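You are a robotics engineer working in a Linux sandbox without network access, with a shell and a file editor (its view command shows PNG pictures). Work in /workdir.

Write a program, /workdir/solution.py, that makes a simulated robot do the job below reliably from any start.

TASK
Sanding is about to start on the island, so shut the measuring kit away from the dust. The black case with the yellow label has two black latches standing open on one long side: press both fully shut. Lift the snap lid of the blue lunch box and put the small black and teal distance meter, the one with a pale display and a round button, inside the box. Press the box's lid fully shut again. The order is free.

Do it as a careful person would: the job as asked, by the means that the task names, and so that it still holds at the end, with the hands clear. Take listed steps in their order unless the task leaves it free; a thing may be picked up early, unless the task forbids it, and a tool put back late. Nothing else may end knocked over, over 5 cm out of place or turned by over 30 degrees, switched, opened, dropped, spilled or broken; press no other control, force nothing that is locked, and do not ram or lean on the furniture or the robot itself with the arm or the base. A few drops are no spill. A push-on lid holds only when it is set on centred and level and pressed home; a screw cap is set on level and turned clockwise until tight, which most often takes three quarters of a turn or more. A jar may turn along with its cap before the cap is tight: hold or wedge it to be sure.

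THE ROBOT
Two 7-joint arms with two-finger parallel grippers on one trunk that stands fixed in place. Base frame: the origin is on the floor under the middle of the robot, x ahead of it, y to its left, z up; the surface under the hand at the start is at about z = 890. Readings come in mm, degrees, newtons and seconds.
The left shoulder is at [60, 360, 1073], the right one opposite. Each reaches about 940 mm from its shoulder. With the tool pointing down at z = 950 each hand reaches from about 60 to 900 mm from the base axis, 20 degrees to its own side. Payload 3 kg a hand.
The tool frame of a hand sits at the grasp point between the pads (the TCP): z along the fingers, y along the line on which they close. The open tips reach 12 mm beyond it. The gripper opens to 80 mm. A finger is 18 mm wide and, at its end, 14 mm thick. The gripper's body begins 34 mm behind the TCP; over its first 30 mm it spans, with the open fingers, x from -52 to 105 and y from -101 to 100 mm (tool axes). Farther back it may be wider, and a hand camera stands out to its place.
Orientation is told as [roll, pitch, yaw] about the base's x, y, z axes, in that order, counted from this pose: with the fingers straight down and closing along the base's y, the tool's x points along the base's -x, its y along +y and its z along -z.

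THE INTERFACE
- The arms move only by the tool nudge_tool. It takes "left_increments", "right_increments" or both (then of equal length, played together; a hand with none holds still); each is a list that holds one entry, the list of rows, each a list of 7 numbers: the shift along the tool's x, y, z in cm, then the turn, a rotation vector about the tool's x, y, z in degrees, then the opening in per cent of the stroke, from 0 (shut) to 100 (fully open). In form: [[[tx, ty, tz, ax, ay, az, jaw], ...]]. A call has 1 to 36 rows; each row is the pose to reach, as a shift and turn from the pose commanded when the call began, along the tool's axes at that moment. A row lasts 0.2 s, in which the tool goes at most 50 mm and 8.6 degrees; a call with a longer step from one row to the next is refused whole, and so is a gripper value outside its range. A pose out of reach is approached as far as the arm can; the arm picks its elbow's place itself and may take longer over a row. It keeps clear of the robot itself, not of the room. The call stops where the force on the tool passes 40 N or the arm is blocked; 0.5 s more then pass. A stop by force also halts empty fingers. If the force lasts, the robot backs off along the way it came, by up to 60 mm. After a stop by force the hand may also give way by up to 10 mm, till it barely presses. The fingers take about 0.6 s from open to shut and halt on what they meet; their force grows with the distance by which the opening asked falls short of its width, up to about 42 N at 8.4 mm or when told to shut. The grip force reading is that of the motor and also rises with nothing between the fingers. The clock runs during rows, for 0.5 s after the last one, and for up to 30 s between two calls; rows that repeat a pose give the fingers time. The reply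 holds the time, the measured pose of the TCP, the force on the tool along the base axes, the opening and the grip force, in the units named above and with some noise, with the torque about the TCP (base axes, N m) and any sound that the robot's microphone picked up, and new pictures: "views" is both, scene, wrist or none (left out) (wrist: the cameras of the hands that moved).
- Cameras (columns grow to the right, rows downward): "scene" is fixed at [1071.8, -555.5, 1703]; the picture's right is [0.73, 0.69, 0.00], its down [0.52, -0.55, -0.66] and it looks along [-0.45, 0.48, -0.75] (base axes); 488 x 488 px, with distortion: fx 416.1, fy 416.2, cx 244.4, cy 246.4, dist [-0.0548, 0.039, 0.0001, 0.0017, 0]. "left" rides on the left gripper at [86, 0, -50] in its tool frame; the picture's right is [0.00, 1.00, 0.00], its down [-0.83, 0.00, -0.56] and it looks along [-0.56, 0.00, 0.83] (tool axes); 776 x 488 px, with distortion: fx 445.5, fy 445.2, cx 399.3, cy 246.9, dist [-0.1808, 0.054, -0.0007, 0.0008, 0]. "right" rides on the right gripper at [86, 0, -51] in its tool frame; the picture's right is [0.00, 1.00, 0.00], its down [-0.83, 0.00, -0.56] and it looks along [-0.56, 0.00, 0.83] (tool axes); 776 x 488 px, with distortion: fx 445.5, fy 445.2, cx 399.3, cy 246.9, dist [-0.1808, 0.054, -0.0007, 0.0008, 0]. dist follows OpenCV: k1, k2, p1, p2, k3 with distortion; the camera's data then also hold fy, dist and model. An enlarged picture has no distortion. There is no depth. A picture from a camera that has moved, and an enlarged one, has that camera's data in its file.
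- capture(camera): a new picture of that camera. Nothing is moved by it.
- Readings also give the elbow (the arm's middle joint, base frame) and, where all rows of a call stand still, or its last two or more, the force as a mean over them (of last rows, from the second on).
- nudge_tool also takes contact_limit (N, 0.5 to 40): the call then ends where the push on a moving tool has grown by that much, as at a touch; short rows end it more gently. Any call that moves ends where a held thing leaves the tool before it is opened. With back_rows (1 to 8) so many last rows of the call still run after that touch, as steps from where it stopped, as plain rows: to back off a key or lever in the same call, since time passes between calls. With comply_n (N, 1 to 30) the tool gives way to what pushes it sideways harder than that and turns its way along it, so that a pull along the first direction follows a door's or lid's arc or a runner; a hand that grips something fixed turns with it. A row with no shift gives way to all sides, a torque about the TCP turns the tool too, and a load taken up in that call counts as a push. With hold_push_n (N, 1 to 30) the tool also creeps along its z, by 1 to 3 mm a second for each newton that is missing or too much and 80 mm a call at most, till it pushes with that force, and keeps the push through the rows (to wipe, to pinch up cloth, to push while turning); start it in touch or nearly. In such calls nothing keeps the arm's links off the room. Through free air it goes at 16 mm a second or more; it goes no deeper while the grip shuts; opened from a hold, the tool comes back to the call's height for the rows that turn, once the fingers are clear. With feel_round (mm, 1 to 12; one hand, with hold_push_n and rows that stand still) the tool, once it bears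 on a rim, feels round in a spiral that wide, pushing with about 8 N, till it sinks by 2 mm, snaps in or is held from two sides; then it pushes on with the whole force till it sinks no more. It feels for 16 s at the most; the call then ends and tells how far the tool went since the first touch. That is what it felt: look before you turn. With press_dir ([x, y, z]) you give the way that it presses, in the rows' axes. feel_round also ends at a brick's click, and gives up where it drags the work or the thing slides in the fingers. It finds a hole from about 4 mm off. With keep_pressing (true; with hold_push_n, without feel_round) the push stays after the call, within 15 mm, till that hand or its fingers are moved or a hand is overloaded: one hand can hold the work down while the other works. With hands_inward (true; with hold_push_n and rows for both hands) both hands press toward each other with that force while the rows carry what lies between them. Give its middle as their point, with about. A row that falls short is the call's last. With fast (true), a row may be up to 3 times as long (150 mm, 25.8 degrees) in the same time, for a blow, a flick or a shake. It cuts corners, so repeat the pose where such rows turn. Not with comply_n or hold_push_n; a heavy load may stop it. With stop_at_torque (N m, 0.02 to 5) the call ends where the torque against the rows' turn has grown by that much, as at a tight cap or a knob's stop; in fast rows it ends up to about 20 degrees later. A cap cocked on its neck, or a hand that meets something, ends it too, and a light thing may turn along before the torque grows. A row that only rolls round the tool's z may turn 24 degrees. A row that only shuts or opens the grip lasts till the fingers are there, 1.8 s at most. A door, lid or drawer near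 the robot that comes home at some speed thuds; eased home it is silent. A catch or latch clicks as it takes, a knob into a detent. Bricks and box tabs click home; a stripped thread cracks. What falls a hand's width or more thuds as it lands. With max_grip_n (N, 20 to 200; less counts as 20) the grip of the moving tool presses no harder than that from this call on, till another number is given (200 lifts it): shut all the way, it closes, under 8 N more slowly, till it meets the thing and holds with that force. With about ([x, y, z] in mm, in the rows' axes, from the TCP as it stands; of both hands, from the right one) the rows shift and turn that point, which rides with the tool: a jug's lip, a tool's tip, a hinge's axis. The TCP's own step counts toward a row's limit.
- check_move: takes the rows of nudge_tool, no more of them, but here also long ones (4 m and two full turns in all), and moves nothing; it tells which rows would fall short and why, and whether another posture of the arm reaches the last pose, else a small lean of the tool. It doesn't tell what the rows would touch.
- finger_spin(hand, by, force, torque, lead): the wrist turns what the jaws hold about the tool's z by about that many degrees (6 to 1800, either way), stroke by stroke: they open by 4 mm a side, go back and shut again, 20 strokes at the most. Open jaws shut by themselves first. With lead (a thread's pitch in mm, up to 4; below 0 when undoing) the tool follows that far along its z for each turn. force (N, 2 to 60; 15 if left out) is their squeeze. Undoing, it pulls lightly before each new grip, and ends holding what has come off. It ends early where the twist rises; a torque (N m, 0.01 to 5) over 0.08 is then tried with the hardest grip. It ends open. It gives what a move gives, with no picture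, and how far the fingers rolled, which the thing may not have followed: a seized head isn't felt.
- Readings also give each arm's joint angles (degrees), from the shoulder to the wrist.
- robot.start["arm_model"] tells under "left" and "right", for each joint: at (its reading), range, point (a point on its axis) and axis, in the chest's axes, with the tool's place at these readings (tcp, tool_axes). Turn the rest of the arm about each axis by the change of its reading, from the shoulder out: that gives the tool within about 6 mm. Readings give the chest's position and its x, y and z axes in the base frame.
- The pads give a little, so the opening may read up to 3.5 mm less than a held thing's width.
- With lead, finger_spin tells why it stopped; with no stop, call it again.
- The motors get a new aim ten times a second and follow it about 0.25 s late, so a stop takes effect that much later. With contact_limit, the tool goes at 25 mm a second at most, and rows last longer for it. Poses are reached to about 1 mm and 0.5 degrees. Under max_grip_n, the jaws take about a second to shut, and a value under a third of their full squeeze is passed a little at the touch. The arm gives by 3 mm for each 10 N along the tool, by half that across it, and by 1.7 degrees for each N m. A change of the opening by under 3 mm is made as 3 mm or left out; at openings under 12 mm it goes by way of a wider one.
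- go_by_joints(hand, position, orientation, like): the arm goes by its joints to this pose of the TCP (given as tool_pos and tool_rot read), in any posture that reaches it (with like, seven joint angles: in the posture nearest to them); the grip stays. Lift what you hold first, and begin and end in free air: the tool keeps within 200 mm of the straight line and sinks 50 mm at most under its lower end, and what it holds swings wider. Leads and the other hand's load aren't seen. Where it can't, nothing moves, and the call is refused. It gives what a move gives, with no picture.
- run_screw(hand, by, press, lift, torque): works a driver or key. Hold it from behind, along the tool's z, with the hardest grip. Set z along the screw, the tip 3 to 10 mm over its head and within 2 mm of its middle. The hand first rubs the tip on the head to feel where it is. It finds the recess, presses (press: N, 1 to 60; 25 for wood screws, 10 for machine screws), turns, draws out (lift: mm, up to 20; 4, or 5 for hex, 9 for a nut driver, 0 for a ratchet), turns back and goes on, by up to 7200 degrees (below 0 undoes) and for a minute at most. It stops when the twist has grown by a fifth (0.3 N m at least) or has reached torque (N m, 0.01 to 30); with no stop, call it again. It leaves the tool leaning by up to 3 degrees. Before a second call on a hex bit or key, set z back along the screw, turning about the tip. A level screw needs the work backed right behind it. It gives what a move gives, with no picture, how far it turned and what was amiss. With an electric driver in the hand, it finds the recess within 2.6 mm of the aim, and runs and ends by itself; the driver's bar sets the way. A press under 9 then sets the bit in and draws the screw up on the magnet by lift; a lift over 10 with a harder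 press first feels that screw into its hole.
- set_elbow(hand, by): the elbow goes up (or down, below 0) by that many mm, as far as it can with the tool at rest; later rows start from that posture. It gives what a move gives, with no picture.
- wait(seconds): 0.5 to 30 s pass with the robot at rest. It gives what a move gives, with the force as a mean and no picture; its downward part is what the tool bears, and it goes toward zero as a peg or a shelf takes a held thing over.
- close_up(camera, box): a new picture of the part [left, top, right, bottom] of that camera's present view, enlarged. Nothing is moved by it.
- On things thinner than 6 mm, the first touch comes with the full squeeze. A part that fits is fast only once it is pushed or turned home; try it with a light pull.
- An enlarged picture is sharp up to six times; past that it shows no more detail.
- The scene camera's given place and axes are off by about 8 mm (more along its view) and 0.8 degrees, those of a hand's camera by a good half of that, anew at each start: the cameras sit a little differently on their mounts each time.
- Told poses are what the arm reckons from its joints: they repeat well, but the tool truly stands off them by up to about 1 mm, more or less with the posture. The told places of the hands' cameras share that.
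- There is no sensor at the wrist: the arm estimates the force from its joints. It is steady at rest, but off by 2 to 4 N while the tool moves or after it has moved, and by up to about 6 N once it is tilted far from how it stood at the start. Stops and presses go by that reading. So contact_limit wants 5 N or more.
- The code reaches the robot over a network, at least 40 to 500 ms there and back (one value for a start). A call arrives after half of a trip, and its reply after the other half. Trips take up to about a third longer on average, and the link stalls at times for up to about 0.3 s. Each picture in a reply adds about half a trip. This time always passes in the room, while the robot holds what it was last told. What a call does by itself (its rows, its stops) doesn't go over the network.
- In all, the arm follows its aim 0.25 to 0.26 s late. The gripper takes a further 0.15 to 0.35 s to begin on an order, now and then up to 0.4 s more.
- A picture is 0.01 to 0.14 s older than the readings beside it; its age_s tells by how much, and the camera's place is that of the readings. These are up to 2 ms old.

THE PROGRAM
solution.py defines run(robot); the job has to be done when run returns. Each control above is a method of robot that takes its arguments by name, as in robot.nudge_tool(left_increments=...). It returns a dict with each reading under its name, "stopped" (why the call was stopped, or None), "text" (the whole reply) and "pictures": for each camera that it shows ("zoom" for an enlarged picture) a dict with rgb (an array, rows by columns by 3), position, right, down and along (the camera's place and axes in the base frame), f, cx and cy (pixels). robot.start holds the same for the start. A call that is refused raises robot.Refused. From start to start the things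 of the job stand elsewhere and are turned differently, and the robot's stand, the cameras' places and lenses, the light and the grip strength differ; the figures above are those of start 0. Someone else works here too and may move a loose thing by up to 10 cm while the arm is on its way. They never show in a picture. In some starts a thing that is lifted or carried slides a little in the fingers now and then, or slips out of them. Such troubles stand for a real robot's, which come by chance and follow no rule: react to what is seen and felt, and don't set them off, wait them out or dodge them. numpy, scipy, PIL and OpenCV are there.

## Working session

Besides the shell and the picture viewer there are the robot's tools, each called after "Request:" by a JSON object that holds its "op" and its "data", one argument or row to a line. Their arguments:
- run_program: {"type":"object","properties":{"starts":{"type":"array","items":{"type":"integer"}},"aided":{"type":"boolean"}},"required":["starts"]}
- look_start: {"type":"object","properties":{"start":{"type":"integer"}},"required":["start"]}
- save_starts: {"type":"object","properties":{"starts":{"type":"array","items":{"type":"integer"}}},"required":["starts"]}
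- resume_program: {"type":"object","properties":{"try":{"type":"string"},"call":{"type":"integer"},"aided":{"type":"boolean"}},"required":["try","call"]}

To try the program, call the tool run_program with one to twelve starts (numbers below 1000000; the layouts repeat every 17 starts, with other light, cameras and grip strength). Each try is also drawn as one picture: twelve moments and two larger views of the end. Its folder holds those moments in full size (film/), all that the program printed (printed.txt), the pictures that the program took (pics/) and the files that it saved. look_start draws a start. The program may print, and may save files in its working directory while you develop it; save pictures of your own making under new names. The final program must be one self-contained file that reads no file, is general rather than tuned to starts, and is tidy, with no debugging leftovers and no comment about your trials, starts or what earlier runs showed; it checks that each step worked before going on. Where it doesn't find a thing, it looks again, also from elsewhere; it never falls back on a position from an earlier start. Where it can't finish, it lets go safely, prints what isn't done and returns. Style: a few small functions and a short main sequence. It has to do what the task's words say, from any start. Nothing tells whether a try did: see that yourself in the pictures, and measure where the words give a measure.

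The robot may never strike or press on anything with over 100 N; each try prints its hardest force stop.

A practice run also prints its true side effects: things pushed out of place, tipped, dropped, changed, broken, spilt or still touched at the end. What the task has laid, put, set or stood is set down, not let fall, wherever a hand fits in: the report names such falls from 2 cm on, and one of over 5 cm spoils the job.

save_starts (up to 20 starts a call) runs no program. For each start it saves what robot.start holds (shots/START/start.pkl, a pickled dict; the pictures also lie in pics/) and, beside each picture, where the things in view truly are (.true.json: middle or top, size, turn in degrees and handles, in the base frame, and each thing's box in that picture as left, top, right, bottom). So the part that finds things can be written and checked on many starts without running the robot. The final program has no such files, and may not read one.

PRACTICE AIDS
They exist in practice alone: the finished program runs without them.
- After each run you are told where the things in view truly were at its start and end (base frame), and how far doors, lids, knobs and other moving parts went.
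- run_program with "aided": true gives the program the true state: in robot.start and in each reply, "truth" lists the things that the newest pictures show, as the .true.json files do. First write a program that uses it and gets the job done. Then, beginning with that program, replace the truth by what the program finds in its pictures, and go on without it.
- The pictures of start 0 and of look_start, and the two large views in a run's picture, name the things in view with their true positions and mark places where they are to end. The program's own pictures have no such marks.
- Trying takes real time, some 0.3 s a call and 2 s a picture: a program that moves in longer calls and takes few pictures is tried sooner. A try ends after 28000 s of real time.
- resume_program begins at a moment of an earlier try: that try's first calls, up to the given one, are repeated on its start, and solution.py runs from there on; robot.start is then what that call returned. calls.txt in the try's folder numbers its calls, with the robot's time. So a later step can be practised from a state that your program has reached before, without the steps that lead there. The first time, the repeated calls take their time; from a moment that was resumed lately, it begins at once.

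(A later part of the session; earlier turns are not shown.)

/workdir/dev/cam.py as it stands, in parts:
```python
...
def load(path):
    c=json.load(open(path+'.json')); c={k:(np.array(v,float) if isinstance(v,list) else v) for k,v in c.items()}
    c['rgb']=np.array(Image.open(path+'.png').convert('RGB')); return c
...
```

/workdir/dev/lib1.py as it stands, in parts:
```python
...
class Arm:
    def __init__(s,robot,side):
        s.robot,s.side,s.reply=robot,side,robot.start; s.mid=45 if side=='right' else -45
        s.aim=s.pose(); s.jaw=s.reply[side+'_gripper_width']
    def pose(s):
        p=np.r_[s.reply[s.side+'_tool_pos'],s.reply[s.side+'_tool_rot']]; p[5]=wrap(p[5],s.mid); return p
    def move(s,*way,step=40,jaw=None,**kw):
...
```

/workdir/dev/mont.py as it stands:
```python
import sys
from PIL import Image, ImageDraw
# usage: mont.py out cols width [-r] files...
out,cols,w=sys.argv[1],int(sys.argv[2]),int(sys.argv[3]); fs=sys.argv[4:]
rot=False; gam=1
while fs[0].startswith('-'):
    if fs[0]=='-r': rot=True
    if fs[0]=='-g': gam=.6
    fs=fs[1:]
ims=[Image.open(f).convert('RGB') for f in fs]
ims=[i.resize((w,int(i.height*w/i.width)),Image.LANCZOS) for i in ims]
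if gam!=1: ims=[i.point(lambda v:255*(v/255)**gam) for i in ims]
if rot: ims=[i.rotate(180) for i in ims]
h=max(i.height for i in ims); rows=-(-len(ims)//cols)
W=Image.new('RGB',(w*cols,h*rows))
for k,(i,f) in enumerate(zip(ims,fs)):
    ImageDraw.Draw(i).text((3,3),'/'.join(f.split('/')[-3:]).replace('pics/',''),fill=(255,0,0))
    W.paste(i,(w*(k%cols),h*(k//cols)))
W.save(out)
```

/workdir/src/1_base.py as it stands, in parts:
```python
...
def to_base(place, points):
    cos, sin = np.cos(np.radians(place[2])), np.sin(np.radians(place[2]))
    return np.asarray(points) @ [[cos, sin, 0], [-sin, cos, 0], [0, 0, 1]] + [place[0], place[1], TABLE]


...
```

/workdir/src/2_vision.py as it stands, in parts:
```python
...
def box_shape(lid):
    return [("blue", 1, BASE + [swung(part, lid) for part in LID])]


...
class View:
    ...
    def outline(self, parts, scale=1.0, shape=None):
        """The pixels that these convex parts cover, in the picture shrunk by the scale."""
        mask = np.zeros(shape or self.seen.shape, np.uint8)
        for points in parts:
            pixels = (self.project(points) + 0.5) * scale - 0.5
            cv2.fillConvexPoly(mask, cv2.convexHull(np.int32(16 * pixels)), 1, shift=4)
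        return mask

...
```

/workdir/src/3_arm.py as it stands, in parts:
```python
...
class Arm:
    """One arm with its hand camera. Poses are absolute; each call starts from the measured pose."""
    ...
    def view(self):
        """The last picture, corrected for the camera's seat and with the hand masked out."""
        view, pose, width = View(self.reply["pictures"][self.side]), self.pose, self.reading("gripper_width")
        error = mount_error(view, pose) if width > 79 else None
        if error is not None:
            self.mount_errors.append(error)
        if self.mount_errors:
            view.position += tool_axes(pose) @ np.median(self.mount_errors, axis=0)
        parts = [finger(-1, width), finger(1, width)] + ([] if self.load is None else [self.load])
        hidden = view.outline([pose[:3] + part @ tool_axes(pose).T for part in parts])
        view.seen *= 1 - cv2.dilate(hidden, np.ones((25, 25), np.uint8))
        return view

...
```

Request:
{"op": "run_program", "data": {
  "starts": [0,1],
  "aided": true
}}

```text
start 0: the program ran to its end; ended at 61 s after 32 calls; force stops 0; side effects: none; picture: runs/010_start0/film.png
truly, at the start (base frame, mm): laser case left latch middle [723.0, 221.0, 942.0], turned to 70.0 degrees (shut 0.0, open 70.0); laser case right latch middle [723.0, 59.0, 942.0], turned to 70.0 degrees (shut 0.0, open 70.0); lunch box lid middle [770.0, -325.0, 957.0], turned to -0.0 degrees (shut 0.0, open 105.0); distance meter middle [685.0, -104.0, 906.0], turned 66.0 degrees; lunch box middle [773.0, -325.0, 911.0], turned -88.0 degrees; laser case lid middle [850.0, 140.0, 986.0], turned to -0.0 degrees (shut 0.0, open 105.0); laser case middle [836.0, 140.0, 922.0], turned -90.0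 degrees
truly, at the end (base frame, mm): laser case left latch middle [723.0, 221.0, 942.0], turned to 70.0 degrees (shut 0.0, open 70.0); laser case right latch middle [723.0, 59.0, 942.0], turned to 70.0 degrees (shut 0.0, open 70.0); lunch box lid middle [770.0, -325.0, 957.0], turned to -0.0 degrees (shut 0.0, open 105.0); distance meter middle [685.0, -104.0, 906.0], turned 66.0 degrees; lunch box middle [773.0, -325.0, 911.0], turned -88.0 degrees
truly, parts that move: laser case left latch turns from 0 (shut) to 70 (open) degrees: 70 at the start, 70 to 70 on the way, 70 at the end; laser case right latch turns from 0 (shut) to 70 (open) degrees: 70 at the start, 70 to 70 on the way, 70 at the end; lunch box lid turns from 0 (shut) to 105 (open) degrees: -0 at the start, -0 to -0 on the way, -0 at the end; laser case lid turns from 0 (shut) to 105 (open) degrees: -0 at the start, -0 to -0 on the way, -0 at the end; distance meter measure button slides from 0 (shut) to 4 (open) mm: -0 at the start, -0 to -0 on the way, -0 at the end; yellow tape measure hook slides from 0 (shut) to 75 (open) mm: -0 at the start, -0 to -0 on the way, -0 at the end; third gable blank hole mark slides from 0 (shut) to 9 (open) mm: 0 at the start, 0 to 0 on the way, 0 at the end; second gable blank hole mark slides from 0 (shut) to 9 (open) mm: 0 at the start, 0 to 0 on the way, 0 at the end

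start 1: the program ran to its end; ended at 68 s after 34 calls; force stops 0; side effects: none; picture: runs/010_start1/film.png
truly, at the start (base frame, mm): laser case left latch middle [673.0, 221.0, 942.0], turned to 70.0 degrees (shut 0.0, open 70.0); laser case right latch middle [673.0, 59.0, 942.0], turned to 70.0 degrees (shut 0.0, open 70.0); lunch box lid middle [699.0, -318.0, 957.0], turned to -0.0 degrees (shut 0.0, open 105.0); distance meter middle [623.0, -119.0, 906.0], turned 110.0 degrees; lunch box middle [699.0, -320.0, 911.0], turned 170.0 degrees; distance meter measure button middle [613.0, -91.0, 926.0], slid to -0.0 (shut 0.0, open 4.0); laser case lid middle [800.0, 140.0, 986.0], turned to -0.0 degrees (shut 0.0, open 105.0); laser case middle [786.0, 140.0, 922.0], turned -90.0 degrees
truly, at the end (base frame, mm): laser case left latch middle [673.0, 221.0, 942.0], turned to 70.0 degrees (shut 0.0, open 70.0); laser case right latch middle [673.0, 59.0, 942.0], turned to 70.0 degrees (shut 0.0, open 70.0); lunch box lid middle [699.0, -318.0, 957.0], turned to -0.0 degrees (shut 0.0, open 105.0); distance meter middle [623.0, -119.0, 906.0], turned 110.0 degrees; lunch box middle [699.0, -320.0, 911.0], turned 170.0 degrees
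truly, parts that move: laser case left latch turns from 0 (shut) to 70 (open) degrees: 70 at the start, 70 to 70 on the way, 70 at the end; laser case right latch turns from 0 (shut) to 70 (open) degrees: 70 at the start, 70 to 70 on the way, 70 at the end; lunch box lid turns from 0 (shut) to 105 (open) degrees: -0 at the start, -0 to -0 on the way, -0 at the end; distance meter measure button slides from 0 (shut) to 4 (open) mm: -0 at the start, -0 to -0 on the way, -0 at the end; laser case lid turns from 0 (shut) to 105 (open) degrees: -0 at the start, -0 to -0 on the way, -0 at the end; third gable blank hole mark slides from 0 (shut) to 9 (open) mm: 0 at the start, 0 to 0 on the way, 0 at the end; second gable blank hole mark slides from 0 (shut) to 9 (open) mm: 0 at the start, 0 to 0 on the way, 0 at the end; first gable blank hole mark slides from 0 (shut) to 9 (open) mm: 0 at the start, 0 to 0 on the way, 0 at the end
```

```bash
cd /workdir && ls runs/010_start1 | tr '\n' ' '; python dev/mont.py dev/m.png 4 490 $(ls runs/010_start1/pics/*.png | grep -v 000_); grep -v view runs/010_start1/log.txt | awk 'NR%2==1' | cut -c1-200 | head -20
```

```text
calls.txt film film.png log.txt pics printed.txt solution.py v001.pkl v002.pkl v003.pkl v004.pkl v005.pkl v006.pkl v007.pkl v008.pkl v009.pkl v010.pkl v011.pkl v012.pkl v013.pkl v014.pkl v015.pkl v016.pkl v017.pkl v018.pkl v019.pkl t 2.1 l n 7 aim [500.0, 400.0, 1250.0, 0.0, 0.0, 0.0] err [-0.5, 0.1, 0.4] F [0.5, -0.3, 0.1] w 80.0 0.0 J7 -3.5   
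t 7.6 r n 7 aim [615.2, -325.2, 1120.0, 0.0, 0.0, 3.6] err [-0.1, -0.7, 0.7] F [-0.4, -0.6, 0.7] w 80.0 0.0 J7 0.0   
t 12.7 r n 6 aim [648.0, -240.9, 1090.0, 0.0, 0.0, -10.0] err [-0.6, 0.1, 0.3] F [1.2, -0.6, 0.4] w 80.0 0.1 J7 22.0   
t 25.1 r n 31 aim [715.8, -224.8, 1026.4, 0.0, -20.0, -100.0] err [-1.0, -0.0, -0.1] F [0.9, -1.0, 0.6] w 80.0 0.0 J7 118.7   
t 36.1 r n 16 aim [623.0, -119.0, 1015.0, 0.0, 0.0, 110.0] err [0.2, 0.2, 0.9] F [0.6, -0.1, 0.6] w 80.0 0.0 J7 -86.4   
t 44.3 r n 21 aim [480.0, -420.0, 1250.0, 0.0, 0.0, 0.0] err [-1.9, 0.4, 0.6] F [-0.1, -0.3, 0.0] w 80.0 0.0 J7 -4.8   
t 50.2 l n 6 aim [679.0, 140.0, 1170.0, 0.0, 0.0, 0.0] err [0.5, 0.1, -0.3] F [0.0, 1.0, 0.7] w 80.0 0.1 J7 20.8   
t 57.4 l n 15 aim [663.0, 244.0, 1100.0, 0.0, 0.0, -90.0] err [0.1, 0.2, 0.3] F [-0.1, -0.6, -0.6] w 80.0 0.0 J7 -77.8   
t 66.7 l n 11 aim [500.0, 400.0, 1250.0, 0.0, 0.0, 0.0] err [-0.5, -1.2, 0.4] F [0.5, 0.5, 0.2] w 80.0 0.1 J7 -5.0   
```

View /workdir/dev/m.png

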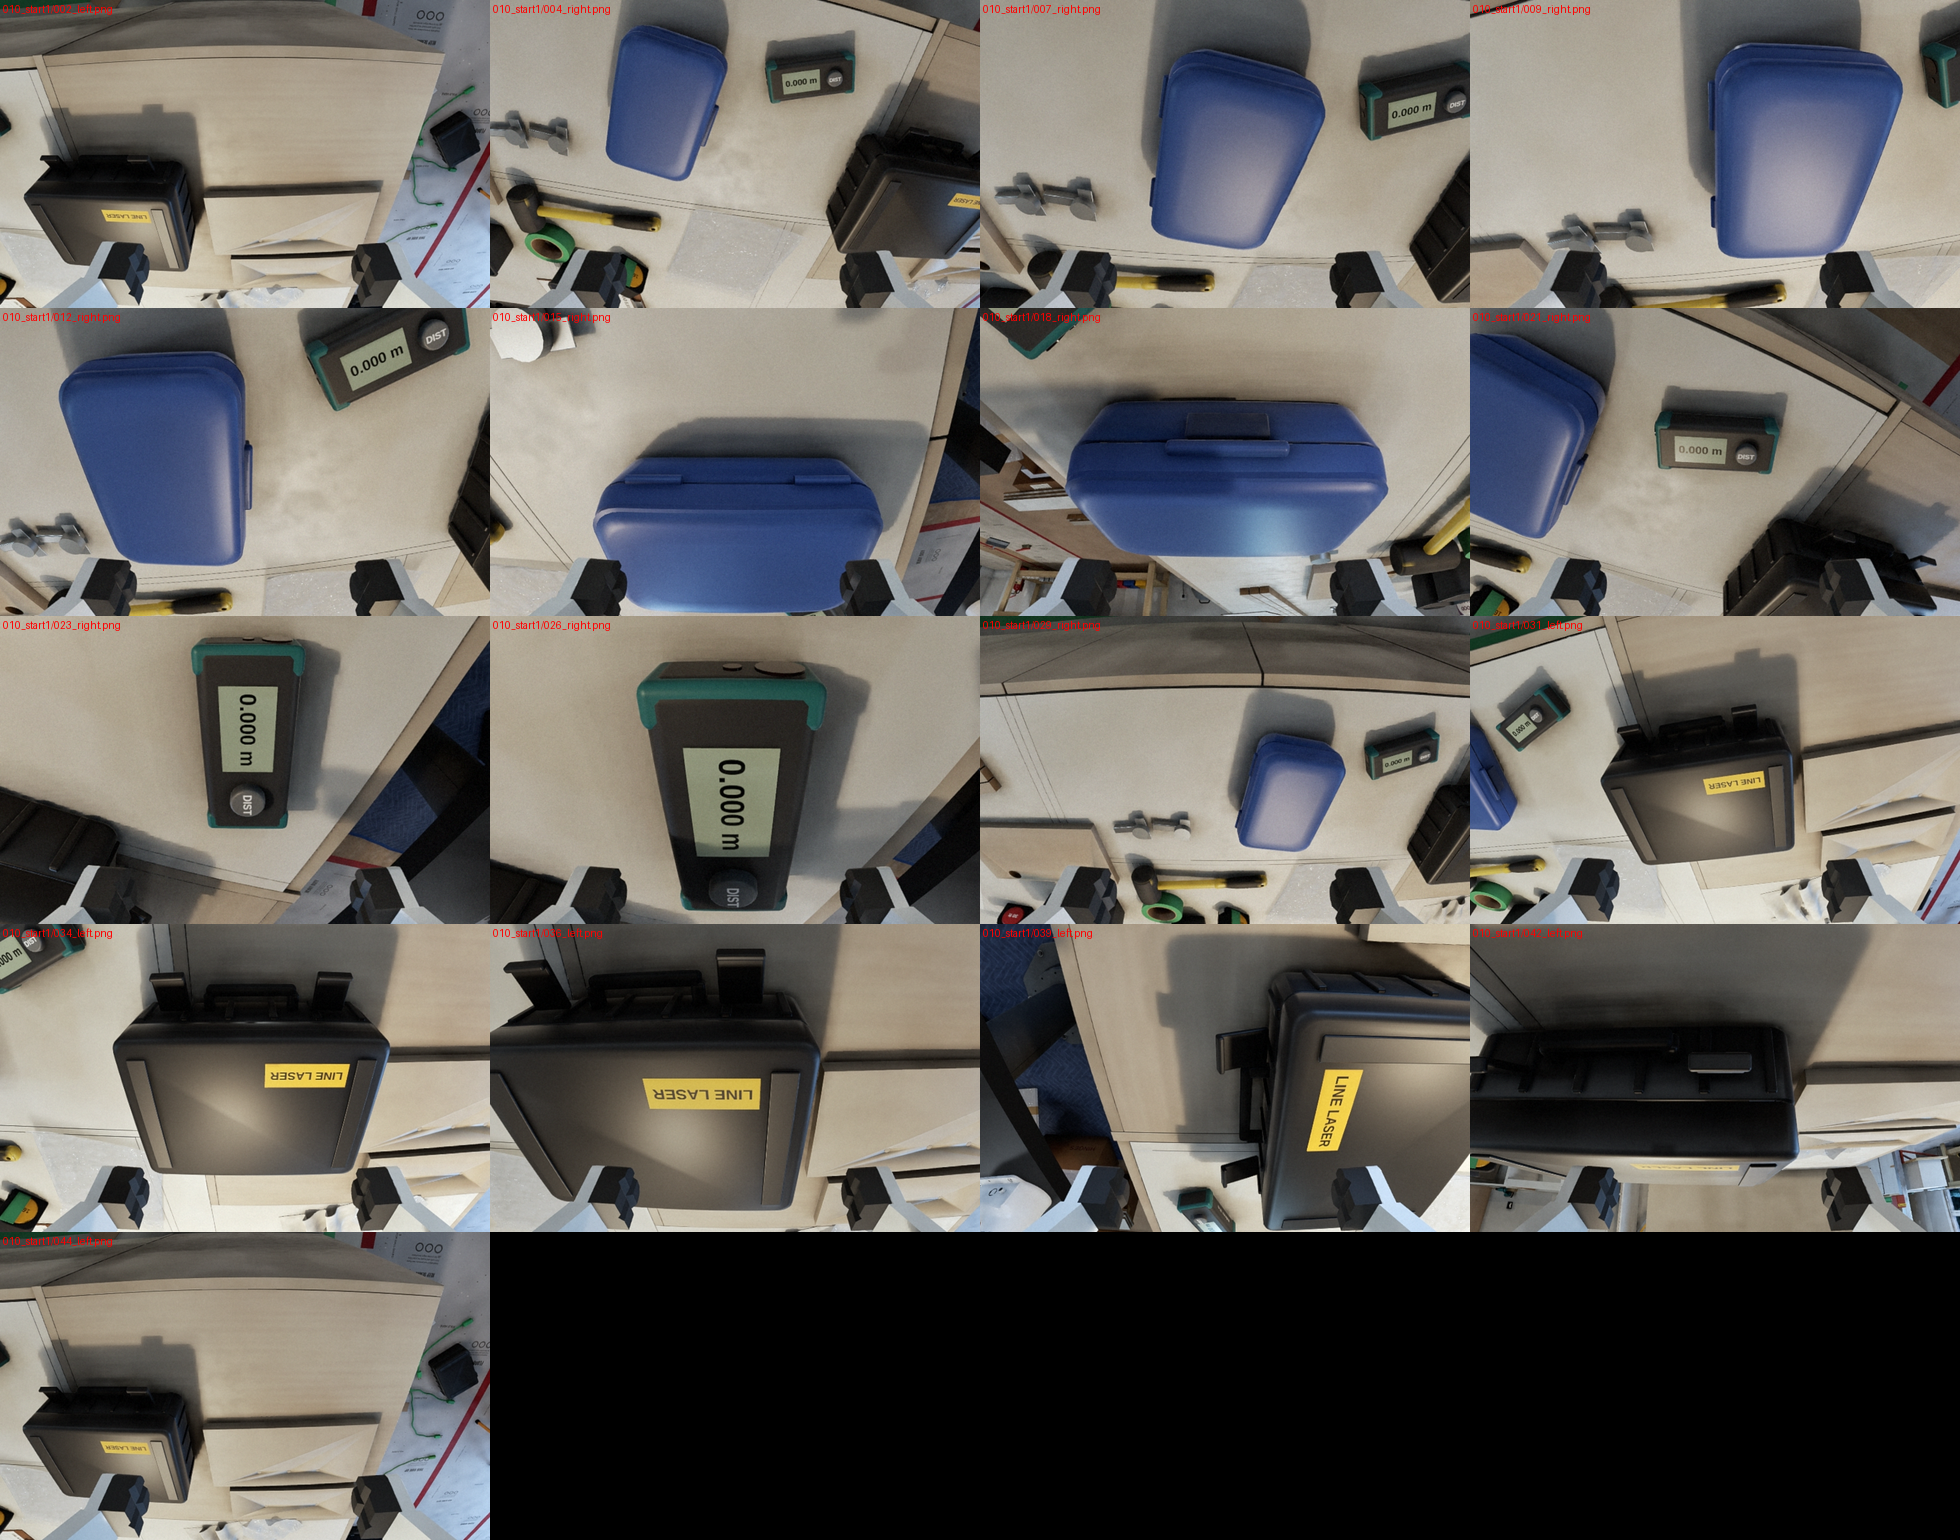

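Request:
{"op": "run_program", "data": {
  "starts": [2,3,4,5,6,7,8,9,11,12,14,15],
  "aided": true
}}

```text
start 2: the program ran to its end; ended at 69 s after 32 calls; force stops 0; side effects: none; picture: runs/011_start2/film.png
truly, at the start (base frame, mm): laser case left latch middle [673.0, 171.0, 942.0], turned to 70.0 degrees (shut 0.0, open 70.0); laser case right latch middle [673.0, 9.0, 942.0], turned to 70.0 degrees (shut 0.0, open 70.0); lunch box lid middle [624.0, -409.0, 957.0], turned to -0.0 degrees (shut 0.0, open 105.0); distance meter middle [604.0, -104.0, 906.0], turned 82.0 degrees; lunch box middle [624.0, -412.0, 911.0], turned 174.0 degrees; laser case lid middle [800.0, 90.0, 986.0], turned to -0.0 degrees (shut 0.0, open 105.0); laser case middle [786.0, 90.0, 922.0], turned -90.0 degrees; distance meter measure button middle [608.0, -74.0, 926.0], slid to -0.0 (shut 0.0, open 4.0); third gable blank hole mark middle [902.0, 367.0, 907.0], slid to 0.0 (shut 0.0, open 9.0); gable blank middle [860.0, 430.0, 899.0], turned -88.0 degrees
truly, at the end (base frame, mm): laser case left latch middle [673.0, 171.0, 942.0], turned to 70.0 degrees (shut 0.0, open 70.0); laser case right latch middle [673.0, 9.0, 942.0], turned to 70.0 degrees (shut 0.0, open 70.0); lunch box lid middle [624.0, -409.0, 957.0], turned to -0.0 degrees (shut 0.0, open 105.0); distance meter middle [604.0, -104.0, 906.0], turned 82.0 degrees; lunch box middle [624.0, -412.0, 911.0], turned 174.0 degrees
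truly, parts that move: laser case left latch turns from 0 (shut) to 70 (open) degrees: 70 at the start, 70 to 70 on the way, 70 at the end; laser case right latch turns from 0 (shut) to 70 (open) degrees: 70 at the start, 70 to 70 on the way, 70 at the end; lunch box lid turns from 0 (shut) to 105 (open) degrees: -0 at the start, -0 to -0 on the way, -0 at the end; laser case lid turns from 0 (shut) to 105 (open) degrees: -0 at the start, -0 to -0 on the way, -0 at the end; distance meter measure button slides from 0 (shut) to 4 (open) mm: -0 at the start, -0 to -0 on the way, -0 at the end; third gable blank hole mark slides from 0 (shut) to 9 (open) mm: 0 at the start, 0 to 0 on the way, 0 at the end; second gable blank hole mark slides from 0 (shut) to 9 (open) mm: 0 at the start, 0 to 0 on the way, 0 at the end; first gable blank hole mark slides from 0 (shut) to 9 (open) mm: 0 at the start, 0 to 0 on the way, 0 at the end

start 3: the program ran to its end; ended at 64 s after 34 calls; force stops 0; side effects: none; picture: runs/011_start3/film.png
truly, at the start (base frame, mm): laser case left latch middle [673.0, 221.0, 942.0], turned to 70.0 degrees (shut 0.0, open 70.0); laser case right latch middle [673.0, 59.0, 942.0], turned to 70.0 degrees (shut 0.0, open 70.0); lunch box lid middle [776.0, -341.0, 957.0], turned to -0.0 degrees (shut 0.0, open 105.0); distance meter middle [592.0, -226.0, 906.0], turned 165.0 degrees; lunch box middle [779.0, -341.0, 911.0], turned -97.0 degrees; laser case lid middle [800.0, 140.0, 986.0], turned to -0.0 degrees (shut 0.0, open 105.0); distance meter measure button middle [563.0, -218.0, 926.0], slid to -0.0 (shut 0.0, open 4.0); laser case middle [786.0, 140.0, 922.0], turned -90.0 degrees
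truly, at the end (base frame, mm): laser case left latch middle [673.0, 221.0, 942.0], turned to 70.0 degrees (shut 0.0, open 70.0); laser case right latch middle [673.0, 59.0, 942.0], turned to 70.0 degrees (shut 0.0, open 70.0); lunch box lid middle [776.0, -341.0, 957.0], turned to -0.0 degrees (shut 0.0, open 105.0); distance meter middle [592.0, -226.0, 906.0], turned 165.0 degrees; lunch box middle [779.0, -341.0, 911.0], turned -97.0 degrees; distance meter measure button middle [563.0, -218.0, 926.0], slid to -0.0 (shut 0.0, open 4.0)
truly, parts that move: laser case left latch turns from 0 (shut) to 70 (open) degrees: 70 at the start, 70 to 70 on the way, 70 at the end; laser case right latch turns from 0 (shut) to 70 (open) degrees: 70 at the start, 70 to 70 on the way, 70 at the end; lunch box lid turns from 0 (shut) to 105 (open) degrees: -0 at the start, -0 to -0 on the way, -0 at the end; laser case lid turns from 0 (shut) to 105 (open) degrees: -0 at the start, -0 to -0 on the way, -0 at the end; distance meter measure button slides from 0 (shut) to 4 (open) mm: -0 at the start, -0 to -0 on the way, -0 at the end; yellow tape measure hook slides from 0 (shut) to 75 (open) mm: -0 at the start, -0 to -0 on the way, -0 at the end; third gable blank hole mark slides from 0 (shut) to 9 (open) mm: 0 at the start, 0 to 0 on the way, 0 at the end; second gable blank hole mark slides from 0 (shut) to 9 (open) mm: 0 at the start, 0 to 0 on the way, 0 at the end

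start 4: the program ran to its end; ended at 61 s after 34 calls; force stops 0; side effects: none; picture: runs/011_start4/film.png
truly, at the start (base frame, mm): laser case left latch middle [673.0, 171.0, 942.0], turned to 70.0 degrees (shut 0.0, open 70.0); laser case right latch middle [673.0, 9.0, 942.0], turned to 70.0 degrees (shut 0.0, open 70.0); lunch box lid middle [658.0, -357.0, 957.0], turned to -0.0 degrees (shut 0.0, open 105.0); distance meter middle [763.0, -171.0, 906.0], turned -11.0 degrees; lunch box middle [661.0, -357.0, 911.0], turned -87.0 degrees; laser case lid middle [800.0, 90.0, 986.0], turned to -0.0 degrees (shut 0.0, open 105.0)
truly, at the end (base frame, mm): laser case left latch middle [673.0, 171.0, 942.0], turned to 70.0 degrees (shut 0.0, open 70.0); laser case right latch middle [673.0, 9.0, 942.0], turned to 70.0 degrees (shut 0.0, open 70.0); lunch box lid middle [658.0, -357.0, 957.0], turned to -0.0 degrees (shut 0.0, open 105.0); distance meter middle [763.0, -171.0, 906.0], turned -11.0 degrees; lunch box middle [661.0, -357.0, 911.0], turned -87.0 degrees
truly, parts that move: laser case left latch turns from 0 (shut) to 70 (open) degrees: 70 at the start, 70 to 70 on the way, 70 at the end; laser case right latch turns from 0 (shut) to 70 (open) degrees: 70 at the start, 70 to 70 on the way, 70 at the end; lunch box lid turns from 0 (shut) to 105 (open) degrees: -0 at the start, -0 to -0 on the way, -0 at the end; laser case lid turns from 0 (shut) to 105 (open) degrees: -0 at the start, -0 to -0 on the way, -0 at the end; distance meter measure button slides from 0 (shut) to 4 (open) mm: -0 at the start, -0 to -0 on the way, -0 at the end; third gable blank hole mark slides from 0 (shut) to 9 (open) mm: 0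 at the start, 0 to 0 on the way, 0 at the end; second gable blank hole mark slides from 0 (shut) to 9 (open) mm: 0 at the start, 0 to 0 on the way, 0 at the end; first gable blank hole mark slides from 0 (shut) to 9 (open) mm: 0 at the start, 0 to 0 on the way, 0 at the end

start 5: the program ran to its end; ended at 57 s after 34 calls; force stops 0; side effects: none; picture: runs/011_start5/film.png
truly, at the start (base frame, mm): laser case left latch middle [673.0, 271.0, 942.0], turned to 70.0 degrees (shut 0.0, open 70.0); laser case right latch middle [673.0, 109.0, 942.0], turned to 70.0 degrees (shut 0.0, open 70.0); lunch box lid middle [793.0, -187.0, 957.0], turned to -0.0 degrees (shut 0.0, open 105.0); distance meter middle [613.0, -215.0, 906.0], turned 18.0 degrees; lunch box middle [796.0, -188.0, 911.0], turned -108.0 degrees; distance meter measure button middle [641.0, -206.0, 926.0], slid to -0.0 (shut 0.0, open 4.0); laser case lid middle [800.0, 190.0, 986.0], turned to -0.0 degrees (shut 0.0, open 105.0)
truly, at the end (base frame, mm): laser case left latch middle [673.0, 271.0, 942.0], turned to 70.0 degrees (shut 0.0, open 70.0); laser case right latch middle [673.0, 109.0, 942.0], turned to 70.0 degrees (shut 0.0, open 70.0); lunch box lid middle [793.0, -187.0, 957.0], turned to -0.0 degrees (shut 0.0, open 105.0); distance meter middle [613.0, -215.0, 906.0], turned 18.0 degrees; lunch box middle [796.0, -188.0, 911.0], turned -108.0 degrees; distance meter measure button middle [641.0, -206.0, 926.0], slid to -0.0 (shut 0.0, open 4.0)
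truly, parts that move: laser case left latch turns from 0 (shut) to 70 (open) degrees: 70 at the start, 70 to 70 on the way, 70 at the end; laser case right latch turns from 0 (shut) to 70 (open) degrees: 70 at the start, 70 to 70 on the way, 70 at the end; lunch box lid turns from 0 (shut) to 105 (open) degrees: -0 at the start, -0 to -0 on the way, -0 at the end; distance meter measure button slides from 0 (shut) to 4 (open) mm: -0 at the start, -0 to -0 on the way, -0 at the end; laser case lid turns from 0 (shut) to 105 (open) degrees: -0 at the start, -0 to -0 on the way, -0 at the end; third gable blank hole mark slides from 0 (shut) to 9 (open) mm: 0 at the start, 0 to 0 on the way, 0 at the end; second gable blank hole mark slides from 0 (shut) to 9 (open) mm: 0 at the start, 0 to 0 on the way, 0 at the end; first gable blank hole mark slides from 0 (shut) to 9 (open) mm: 0 at the start, 0 to 0 on the way, 0 at the end

start 6: the program ran to its end; ended at 68 s after 32 calls; force stops 0; side effects: none; picture: runs/011_start6/film.png
truly, at the start (base frame, mm): laser case left latch middle [723.0, 221.0, 942.0], turned to 70.0 degrees (shut 0.0, open 70.0); laser case right latch middle [723.0, 59.0, 942.0], turned to 70.0 degrees (shut 0.0, open 70.0); lunch box lid middle [735.0, -260.0, 957.0], turned to -0.0 degrees (shut 0.0, open 105.0); distance meter middle [625.0, -26.0, 906.0], turned -32.0 degrees; lunch box middle [737.0, -258.0, 911.0], turned -34.0 degrees
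truly, at the end (base frame, mm): laser case left latch middle [723.0, 221.0, 942.0], turned to 70.0 degrees (shut 0.0, open 70.0); laser case right latch middle [723.0, 59.0, 942.0], turned to 70.0 degrees (shut 0.0, open 70.0); lunch box lid middle [735.0, -260.0, 957.0], turned to -0.0 degrees (shut 0.0, open 105.0); distance meter middle [625.0, -26.0, 906.0], turned -32.0 degrees; lunch box middle [737.0, -258.0, 911.0], turned -34.0 degrees
truly, parts that move: laser case left latch turns from 0 (shut) to 70 (open) degrees: 70 at the start, 70 to 70 on the way, 70 at the end; laser case right latch turns from 0 (shut) to 70 (open) degrees: 70 at the start, 70 to 70 on the way, 70 at the end; lunch box lid turns from 0 (shut) to 105 (open) degrees: -0 at the start, -0 to -0 on the way, -0 at the end; distance meter measure button slides from 0 (shut) to 4 (open) mm: -0 at the start, -0 to -0 on the way, -0 at the end; laser case lid turns from 0 (shut) to 105 (open) degrees: -0 at the start, -0 to -0 on the way, -0 at the end; third gable blank hole mark slides from 0 (shut) to 9 (open) mm: 0 at the start, 0 to 0 on the way, 0 at the end; second gable blank hole mark slides from 0 (shut) to 9 (open) mm: 0 at the start, 0 to 0 on the way, 0 at the end; first gable blank hole mark slides from 0 (shut) to 9 (open) mm: 0 at the start, 0 to 0 on the way, 0 at the end

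start 7: the program ran to its end; ended at 57 s after 34 calls; force stops 0; side effects: none; picture: runs/011_start7/film.png
truly, at the start (base frame, mm): laser case left latch middle [673.0, 221.0, 942.0], turned to 70.0 degrees (shut 0.0, open 70.0); laser case right latch middle [673.0, 59.0, 942.0], turned to 70.0 degrees (shut 0.0, open 70.0); lunch box lid middle [763.0, -289.0, 957.0], turned to -0.0 degrees (shut 0.0, open 105.0); distance meter middle [562.0, -178.0, 906.0], turned 60.0 degrees; lunch box middle [765.0, -287.0, 911.0], turned -37.0 degrees; distance meter measure button middle [577.0, -152.0, 926.0], slid to -0.0 (shut 0.0, open 4.0); laser case lid middle [800.0, 140.0, 986.0], turned to -0.0 degrees (shut 0.0, open 105.0)
truly, at the end (base frame, mm): laser case left latch middle [673.0, 221.0, 942.0], turned to 70.0 degrees (shut 0.0, open 70.0); laser case right latch middle [673.0, 59.0, 942.0], turned to 70.0 degrees (shut 0.0, open 70.0); lunch box lid middle [763.0, -289.0, 957.0], turned to -0.0 degrees (shut 0.0, open 105.0); distance meter middle [562.0, -178.0, 906.0], turned 60.0 degrees; lunch box middle [765.0, -287.0, 911.0], turned -37.0 degrees; distance meter measure button middle [577.0, -152.0, 926.0], slid to -0.0 (shut 0.0, open 4.0)
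truly, parts that move: laser case left latch turns from 0 (shut) to 70 (open) degrees: 70 at the start, 70 to 70 on the way, 70 at the end; laser case right latch turns from 0 (shut) to 70 (open) degrees: 70 at the start, 70 to 70 on the way, 70 at the end; lunch box lid turns from 0 (shut) to 105 (open) degrees: -0 at the start, -0 to -0 on the way, -0 at the end; distance meter measure button slides from 0 (shut) to 4 (open) mm: -0 at the start, -0 to -0 on the way, -0 at the end; laser case lid turns from 0 (shut) to 105 (open) degrees: -0 at the start, -0 to -0 on the way, -0 at the end; third gable blank hole mark slides from 0 (shut) to 9 (open) mm: 0 at the start, 0 to 0 on the way, 0 at the end; second gable blank hole mark slides from 0 (shut) to 9 (open) mm: 0 at the start, 0 to 0 on the way, 0 at the end; first gable blank hole mark slides from 0 (shut) to 9 (open) mm: 0 at the start, 0 to 0 on the way, 0 at the end

start 8: the program ran to its end; ended at 56 s after 32 calls; force stops 0; side effects: none; picture: runs/011_start8/film.png
truly, at the start (base frame, mm): laser case left latch middle [673.0, 221.0, 942.0], turned to 70.0 degrees (shut 0.0, open 70.0); laser case right latch middle [673.0, 59.0, 942.0], turned to 70.0 degrees (shut 0.0, open 70.0); lunch box lid middle [708.0, -380.0, 957.0], turned to -0.0 degrees (shut 0.0, open 105.0); distance meter middle [661.0, -76.0, 906.0], turned -87.0 degrees; lunch box middle [709.0, -377.0, 911.0], turned -15.0 degrees; laser case lid middle [800.0, 140.0, 986.0], turned to -0.0 degrees (shut 0.0, open 105.0); laser case middle [786.0, 140.0, 922.0], turned -90.0 degrees; distance meter measure button middle [663.0, -106.0, 926.0], slid to -0.0 (shut 0.0, open 4.0)
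truly, at the end (base frame, mm): laser case left latch middle [673.0, 221.0, 942.0], turned to 70.0 degrees (shut 0.0, open 70.0); laser case right latch middle [673.0, 59.0, 942.0], turned to 70.0 degrees (shut 0.0, open 70.0); lunch box lid middle [708.0, -380.0, 957.0], turned to -0.0 degrees (shut 0.0, open 105.0); distance meter middle [661.0, -76.0, 906.0], turned -87.0 degrees; lunch box middle [709.0, -377.0, 911.0], turned -15.0 degrees
truly, parts that move: laser case left latch turns from 0 (shut) to 70 (open) degrees: 70 at the start, 70 to 70 on the way, 70 at the end; laser case right latch turns from 0 (shut) to 70 (open) degrees: 70 at the start, 70 to 70 on the way, 70 at the end; lunch box lid turns from 0 (shut) to 105 (open) degrees: -0 at the start, -0 to -0 on the way, -0 at the end; laser case lid turns from 0 (shut) to 105 (open) degrees: -0 at the start, -0 to -0 on the way, -0 at the end; distance meter measure button slides from 0 (shut) to 4 (open) mm: -0 at the start, -0 to -0 on the way, -0 at the end; third gable blank hole mark slides from 0 (shut) to 9 (open) mm: 0 at the start, 0 to 0 on the way, 0 at the end; second gable blank hole mark slides from 0 (shut) to 9 (open) mm: 0 at the start, 0 to 0 on the way, 0 at the end; first gable blank hole mark slides from 0 (shut) to 9 (open) mm: 0 at the start, 0 to 0 on the way, 0 at the end

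start 9: the program ran to its end; ended at 69 s after 32 calls; force stops 0; side effects: none; picture: runs/011_start9/film.png
truly, at the start (base frame, mm): laser case left latch middle [673.0, 221.0, 942.0], turned to 70.0 degrees (shut 0.0, open 70.0); laser case right latch middle [673.0, 59.0, 942.0], turned to 70.0 degrees (shut 0.0, open 70.0); lunch box lid middle [785.0, -268.0, 957.0], turned to -0.0 degrees (shut 0.0, open 105.0); distance meter middle [547.0, 106.0, 906.0], turned -13.0 degrees; lunch box middle [788.0, -267.0, 911.0], turned -80.0 degrees; distance meter measure button middle [576.0, 99.0, 926.0], slid to -0.0 (shut 0.0, open 4.0); laser case lid middle [800.0, 140.0, 986.0], turned to -0.0 degrees (shut 0.0, open 105.0); laser case middle [786.0, 140.0, 922.0], turned -90.0 degrees
truly, at the end (base frame, mm): laser case left latch middle [673.0, 221.0, 942.0], turned to 70.0 degrees (shut 0.0, open 70.0); laser case right latch middle [673.0, 59.0, 942.0], turned to 70.0 degrees (shut 0.0, open 70.0); lunch box lid middle [785.0, -268.0, 957.0], turned to -0.0 degrees (shut 0.0, open 105.0); distance meter middle [547.0, 106.0, 906.0], turned -13.0 degrees; lunch box middle [788.0, -267.0, 911.0], turned -80.0 degrees; distance meter measure button middle [576.0, 99.0, 926.0], slid to -0.0 (shut 0.0, open 4.0)
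truly, parts that move: laser case left latch turns from 0 (shut) to 70 (open) degrees: 70 at the start, 70 to 70 on the way, 70 at the end; laser case right latch turns from 0 (shut) to 70 (open) degrees: 70 at the start, 70 to 70 on the way, 70 at the end; lunch box lid turns from 0 (shut) to 105 (open) degrees: -0 at the start, -0 to -0 on the way, -0 at the end; distance meter measure button slides from 0 (shut) to 4 (open) mm: -0 at the start, -0 to -0 on the way, -0 at the end; laser case lid turns from 0 (shut) to 105 (open) degrees: -0 at the start, -0 to -0 on the way, -0 at the end; third gable blank hole mark slides from 0 (shut) to 9 (open) mm: 0 at the start, 0 to 0 on the way, 0 at the end; second gable blank hole mark slides from 0 (shut) to 9 (open) mm: 0 at the start, 0 to 0 on the way, 0 at the end; first gable blank hole mark slides from 0 (shut) to 9 (open) mm: 0 at the start, 0 to 0 on the way, 0 at the end

start 11: the program ran to its end; ended at 59 s after 34 calls; force stops 0; side effects: none; picture: runs/011_start11/film.png
truly, at the start (base frame, mm): laser case left latch middle [673.0, 221.0, 942.0], turned to 70.0 degrees (shut 0.0, open 70.0); laser case right latch middle [673.0, 59.0, 942.0], turned to 70.0 degrees (shut 0.0, open 70.0); lunch box lid middle [769.0, -118.0, 957.0], turned to -0.0 degrees (shut 0.0, open 105.0); distance meter middle [730.0, -282.0, 906.0], turned -167.0 degrees; lunch box middle [772.0, -118.0, 911.0], turned -93.0 degrees; distance meter measure button middle [701.0, -289.0, 926.0], slid to -0.0 (shut 0.0, open 4.0); laser case lid middle [800.0, 140.0, 986.0], turned to -0.0 degrees (shut 0.0, open 105.0)
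truly, at the end (base frame, mm): laser case left latch middle [673.0, 221.0, 942.0], turned to 70.0 degrees (shut 0.0, open 70.0); laser case right latch middle [673.0, 59.0, 942.0], turned to 70.0 degrees (shut 0.0, open 70.0); lunch box lid middle [769.0, -118.0, 957.0], turned to -0.0 degrees (shut 0.0, open 105.0); distance meter middle [730.0, -282.0, 906.0], turned -167.0 degrees; lunch box middle [772.0, -118.0, 911.0], turned -93.0 degrees; distance meter measure button middle [701.0, -289.0, 926.0], slid to -0.0 (shut 0.0, open 4.0)
truly, parts that move: laser case left latch turns from 0 (shut) to 70 (open) degrees: 70 at the start, 70 to 70 on the way, 70 at the end; laser case right latch turns from 0 (shut) to 70 (open) degrees: 70 at the start, 70 to 70 on the way, 70 at the end; lunch box lid turns from 0 (shut) to 105 (open) degrees: -0 at the start, -0 to -0 on the way, -0 at the end; distance meter measure button slides from 0 (shut) to 4 (open) mm: -0 at the start, -0 to -0 on the way, -0 at the end; laser case lid turns from 0 (shut) to 105 (open) degrees: -0 at the start, -0 to -0 on the way, -0 at the end; third gable blank hole mark slides from 0 (shut) to 9 (open) mm: 0 at the start, 0 to 0 on the way, 0 at the end; second gable blank hole mark slides from 0 (shut) to 9 (open) mm: 0 at the start, 0 to 0 on the way, 0 at the end; first gable blank hole mark slides from 0 (shut) to 9 (open) mm: 0 at the start, 0 to 0 on the way, 0 at the end

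start 12: the program ran to its end; ended at 64 s after 32 calls; force stops 0; side effects: none; picture: runs/011_start12/film.png
truly, at the start (base frame, mm): laser case left latch middle [673.0, 221.0, 942.0], turned to 70.0 degrees (shut 0.0, open 70.0); laser case right latch middle [673.0, 59.0, 942.0], turned to 70.0 degrees (shut 0.0, open 70.0); lunch box lid middle [754.0, -284.0, 957.0], turned to -0.0 degrees (shut 0.0, open 105.0); distance meter middle [560.0, -74.0, 906.0], turned -96.0 degrees; lunch box middle [756.0, -286.0, 911.0], turned -142.0 degrees; laser case lid middle [800.0, 140.0, 986.0], turned to -0.0 degrees (shut 0.0, open 105.0); laser case middle [786.0, 140.0, 922.0], turned -90.0 degrees; distance meter measure button middle [557.0, -104.0, 926.0], slid to -0.0 (shut 0.0, open 4.0)
truly, at the end (base frame, mm): laser case left latch middle [673.0, 221.0, 942.0], turned to 70.0 degrees (shut 0.0, open 70.0); laser case right latch middle [673.0, 59.0, 942.0], turned to 70.0 degrees (shut 0.0, open 70.0); lunch box lid middle [754.0, -284.0, 957.0], turned to -0.0 degrees (shut 0.0, open 105.0); distance meter middle [560.0, -74.0, 906.0], turned -96.0 degrees; lunch box middle [756.0, -286.0, 911.0], turned -142.0 degrees
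truly, parts that move: laser case left latch turns from 0 (shut) to 70 (open) degrees: 70 at the start, 70 to 70 on the way, 70 at the end; laser case right latch turns from 0 (shut) to 70 (open) degrees: 70 at the start, 70 to 70 on the way, 70 at the end; lunch box lid turns from 0 (shut) to 105 (open) degrees: -0 at the start, -0 to -0 on the way, -0 at the end; laser case lid turns from 0 (shut) to 105 (open) degrees: -0 at the start, -0 to -0 on the way, -0 at the end; distance meter measure button slides from 0 (shut) to 4 (open) mm: -0 at the start, -0 to -0 on the way, -0 at the end; yellow tape measure hook slides from 0 (shut) to 75 (open) mm: -0 at the start, -0 to -0 on the way, -0 at the end; third gable blank hole mark slides from 0 (shut) to 9 (open) mm: 0 at the start, 0 to 0 on the way, 0 at the end; second gable blank hole mark slides from 0 (shut) to 9 (open) mm: 0 at the start, 0 to 0 on the way, 0 at the end

start 14: the program ran to its end; ended at 65 s after 34 calls; force stops 0; side effects: none; picture: runs/011_start14/film.png
truly, at the start (base frame, mm): laser case left latch middle [673.0, 221.0, 942.0], turned to 70.0 degrees (shut 0.0, open 70.0); laser case right latch middle [673.0, 59.0, 942.0], turned to 70.0 degrees (shut 0.0, open 70.0); lunch box lid middle [788.0, -394.0, 957.0], turned to -0.0 degrees (shut 0.0, open 105.0); distance meter middle [758.0, -112.0, 906.0], turned 52.0 degrees; lunch box middle [788.0, -391.0, 911.0], turned -5.0 degrees; laser case lid middle [800.0, 140.0, 986.0], turned to -0.0 degrees (shut 0.0, open 105.0); laser case middle [786.0, 140.0, 922.0], turned -90.0 degrees; distance meter measure button middle [776.0, -88.0, 926.0], slid to -0.0 (shut 0.0, open 4.0)
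truly, at the end (base frame, mm): laser case left latch middle [673.0, 221.0, 942.0], turned to 70.0 degrees (shut 0.0, open 70.0); laser case right latch middle [673.0, 59.0, 942.0], turned to 70.0 degrees (shut 0.0, open 70.0); lunch box lid middle [788.0, -394.0, 957.0], turned to -0.0 degrees (shut 0.0, open 105.0); distance meter middle [758.0, -112.0, 906.0], turned 52.0 degrees; lunch box middle [788.0, -391.0, 911.0], turned -5.0 degrees
truly, parts that move: laser case left latch turns from 0 (shut) to 70 (open) degrees: 70 at the start, 70 to 70 on the way, 70 at the end; laser case right latch turns from 0 (shut) to 70 (open) degrees: 70 at the start, 70 to 70 on the way, 70 at the end; lunch box lid turns from 0 (shut) to 105 (open) degrees: -0 at the start, -0 to -0 on the way, -0 at the end; laser case lid turns from 0 (shut) to 105 (open) degrees: -0 at the start, -0 to -0 on the way, -0 at the end; distance meter measure button slides from 0 (shut) to 4 (open) mm: -0 at the start, -0 to -0 on the way, -0 at the end; yellow tape measure hook slides from 0 (shut) to 75 (open) mm: -0 at the start, -0 to -0 on the way, -0 at the end; third gable blank hole mark slides from 0 (shut) to 9 (open) mm: 0 at the start, 0 to 0 on the way, 0 at the end; second gable blank hole mark slides from 0 (shut) to 9 (open) mm: 0 at the start, 0 to 0 on the way, 0 at the end

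start 15: the program ran to its end; ended at 65 s after 32 calls; force stops 0; side effects: none; picture: runs/011_start15/film.png
truly, at the start (base frame, mm): laser case left latch middle [673.0, 171.0, 942.0], turned to 70.0 degrees (shut 0.0, open 70.0); laser case right latch middle [673.0, 9.0, 942.0], turned to 70.0 degrees (shut 0.0, open 70.0); lunch box lid middle [640.0, -333.0, 957.0], turned to -0.0 degrees (shut 0.0, open 105.0); distance meter middle [707.0, -126.0, 906.0], turned 46.0 degrees; lunch box middle [639.0, -330.0, 911.0], turned 23.0 degrees; laser case lid middle [800.0, 90.0, 986.0], turned to -0.0 degrees (shut 0.0, open 105.0); laser case middle [786.0, 90.0, 922.0], turned -90.0 degrees
truly, at the end (base frame, mm): laser case left latch middle [673.0, 171.0, 942.0], turned to 70.0 degrees (shut 0.0, open 70.0); laser case right latch middle [673.0, 9.0, 942.0], turned to 70.0 degrees (shut 0.0, open 70.0); lunch box lid middle [640.0, -333.0, 957.0], turned to -0.0 degrees (shut 0.0, open 105.0); distance meter middle [707.0, -126.0, 906.0], turned 46.0 degrees; lunch box middle [639.0, -330.0, 911.0], turned 23.0 degrees
truly, parts that move: laser case left latch turns from 0 (shut) to 70 (open) degrees: 70 at the start, 70 to 70 on the way, 70 at the end; laser case right latch turns from 0 (shut) to 70 (open) degrees: 70 at the start, 70 to 70 on the way, 70 at the end; lunch box lid turns from 0 (shut) to 105 (open) degrees: -0 at the start, -0 to -0 on the way, -0 at the end; laser case lid turns from 0 (shut) to 105 (open) degrees: -0 at the start, -0 to -0 on the way, -0 at the end; distance meter measure button slides from 0 (shut) to 4 (open) mm: -0 at the start, -0 to -0 on the way, -0 at the end; third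 gable blank hole mark slides from 0 (shut) to 9 (open) mm: 0 at the start, 0 to 0 on the way, 0 at the end; second gable blank hole mark slides from 0 (shut) to 9 (open) mm: 0 at the start, 0 to 0 on the way, 0 at the end; first gable blank hole mark slides from 0 (shut) to 9 (open) mm: 0 at the start, 0 to 0 on the way, 0 at the end
```

```bash
cd /workdir && cat > dev/data.py <<'E'
import glob,pickle,types,numpy as np,cv2,sys
def lib():
    m=types.ModuleType('sol'); exec(compile(''.join(open(f).read() for f in sorted(glob.glob('/workdir/src/*.py'))),'src','exec'),m.__dict__); return m
S=lib()
def dumps(pat='runs/01[01]_*',tags=None):
    out=[]
    for d in sorted(glob.glob('/workdir/'+pat)):
        for f in sorted(glob.glob(d+'/v*.pkl')):
            x=pickle.load(open(f,'rb')); x['name']=d.split('/')[-1]+'/'+f[-7:-4]; x['run']=d
            if tags is None or x['tag'] in tags: out.append(x)
    return out
def pic(x):
    p=dict(x['picture']); p['rgb']=cv2.imdecode(p['rgb'],1)[...,::-1]; return p
def view(x,errors=None):
    r=types.SimpleNamespace(start={'pictures':{x['side']:pic(x)},x['side']+'_tool_pos':x['pose'][:3],x['side']+'_tool_rot':x['pose'][3:],x['side']+'_gripper_width':x['width']})
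    a=S.Arm(r,x['side']); a.load=x['load']; a.mount_errors=list(x['errors'] if errors is None else errors)
    return a.view()
def plain(x):
    p=pic(x); h,w=p['rgb'].shape[:2]
    lens=np.array([[p['f'],0,p['cx']],[0,p.get('fy',p['f']),p['cy']],[0,0,1]]); pl=np.array([[p['f'],0,.6*w],[0,p['f'],.6*h],[0,0,1]])
    g=cv2.initUndistortRectifyMap(lens,np.array(p['dist']),None,pl,(int(1.2*w),int(1.2*h)),cv2.CV_32FC1)
    return cv2.remap(np.ascontiguousarray(p['rgb']),*g,cv2.INTER_LINEAR)
def draw(x,v,items,gamma=.7,img=None):
    img=(255*(plain(x)/255.)**gamma).astype(np.uint8) if img is None else img
    for shape,place,col in items:
        for _,_,parts in shape:
            m=v.outline([S.to_base(place,p) for p in parts])
            cv2.drawContours(img,cv2.findContours(m,cv2.RETR_LIST,cv2.CHAIN_APPROX_NONE)[0],-1,col,1)
    cv2.drawContours(img,cv2.findContours(np.uint8(v.seen>.5),cv2.RETR_LIST,cv2.CHAIN_APPROX_NONE)[0],-1,(255,255,255),1)
    cv2.putText(img,x['name']+' '+x['tag'],(5,20),0,.6,(255,0,0),2)
    return img
def sheet(ims,cols,w=930,out='/workdir/dev/m.png'):
    ims=[cv2.resize(i,(w,int(i.shape[0]*w/i.shape[1])),interpolation=cv2.INTER_AREA) for i in ims]
    while len(ims)%cols: ims.append(ims[0]*0)
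    cv2.imwrite(out,np.vstack([np.hstack(ims[k:k+cols]) for k in range(0,len(ims),cols)])[...,::-1])
E
cat > dev/t1.py <<'E'
from data import *
D=dumps('runs/010_start1')
ims=[]
for x in D:
    if x['tag'] in('box_along','box_hover','meter_near','case_top','case_along'):
        v=view(x); t=x['truth']
        ims.append(draw(x,v,[(S.box_shape(0),t['box'],(255,0,0)),(S.METER_SHAPE,t['meter'],(255,0,0)),(S.CASE_SHAPE,t['case'],(255,0,0))]))
sheet(ims,2)
E
cd dev && python t1.py
```

```text
(no output)
```

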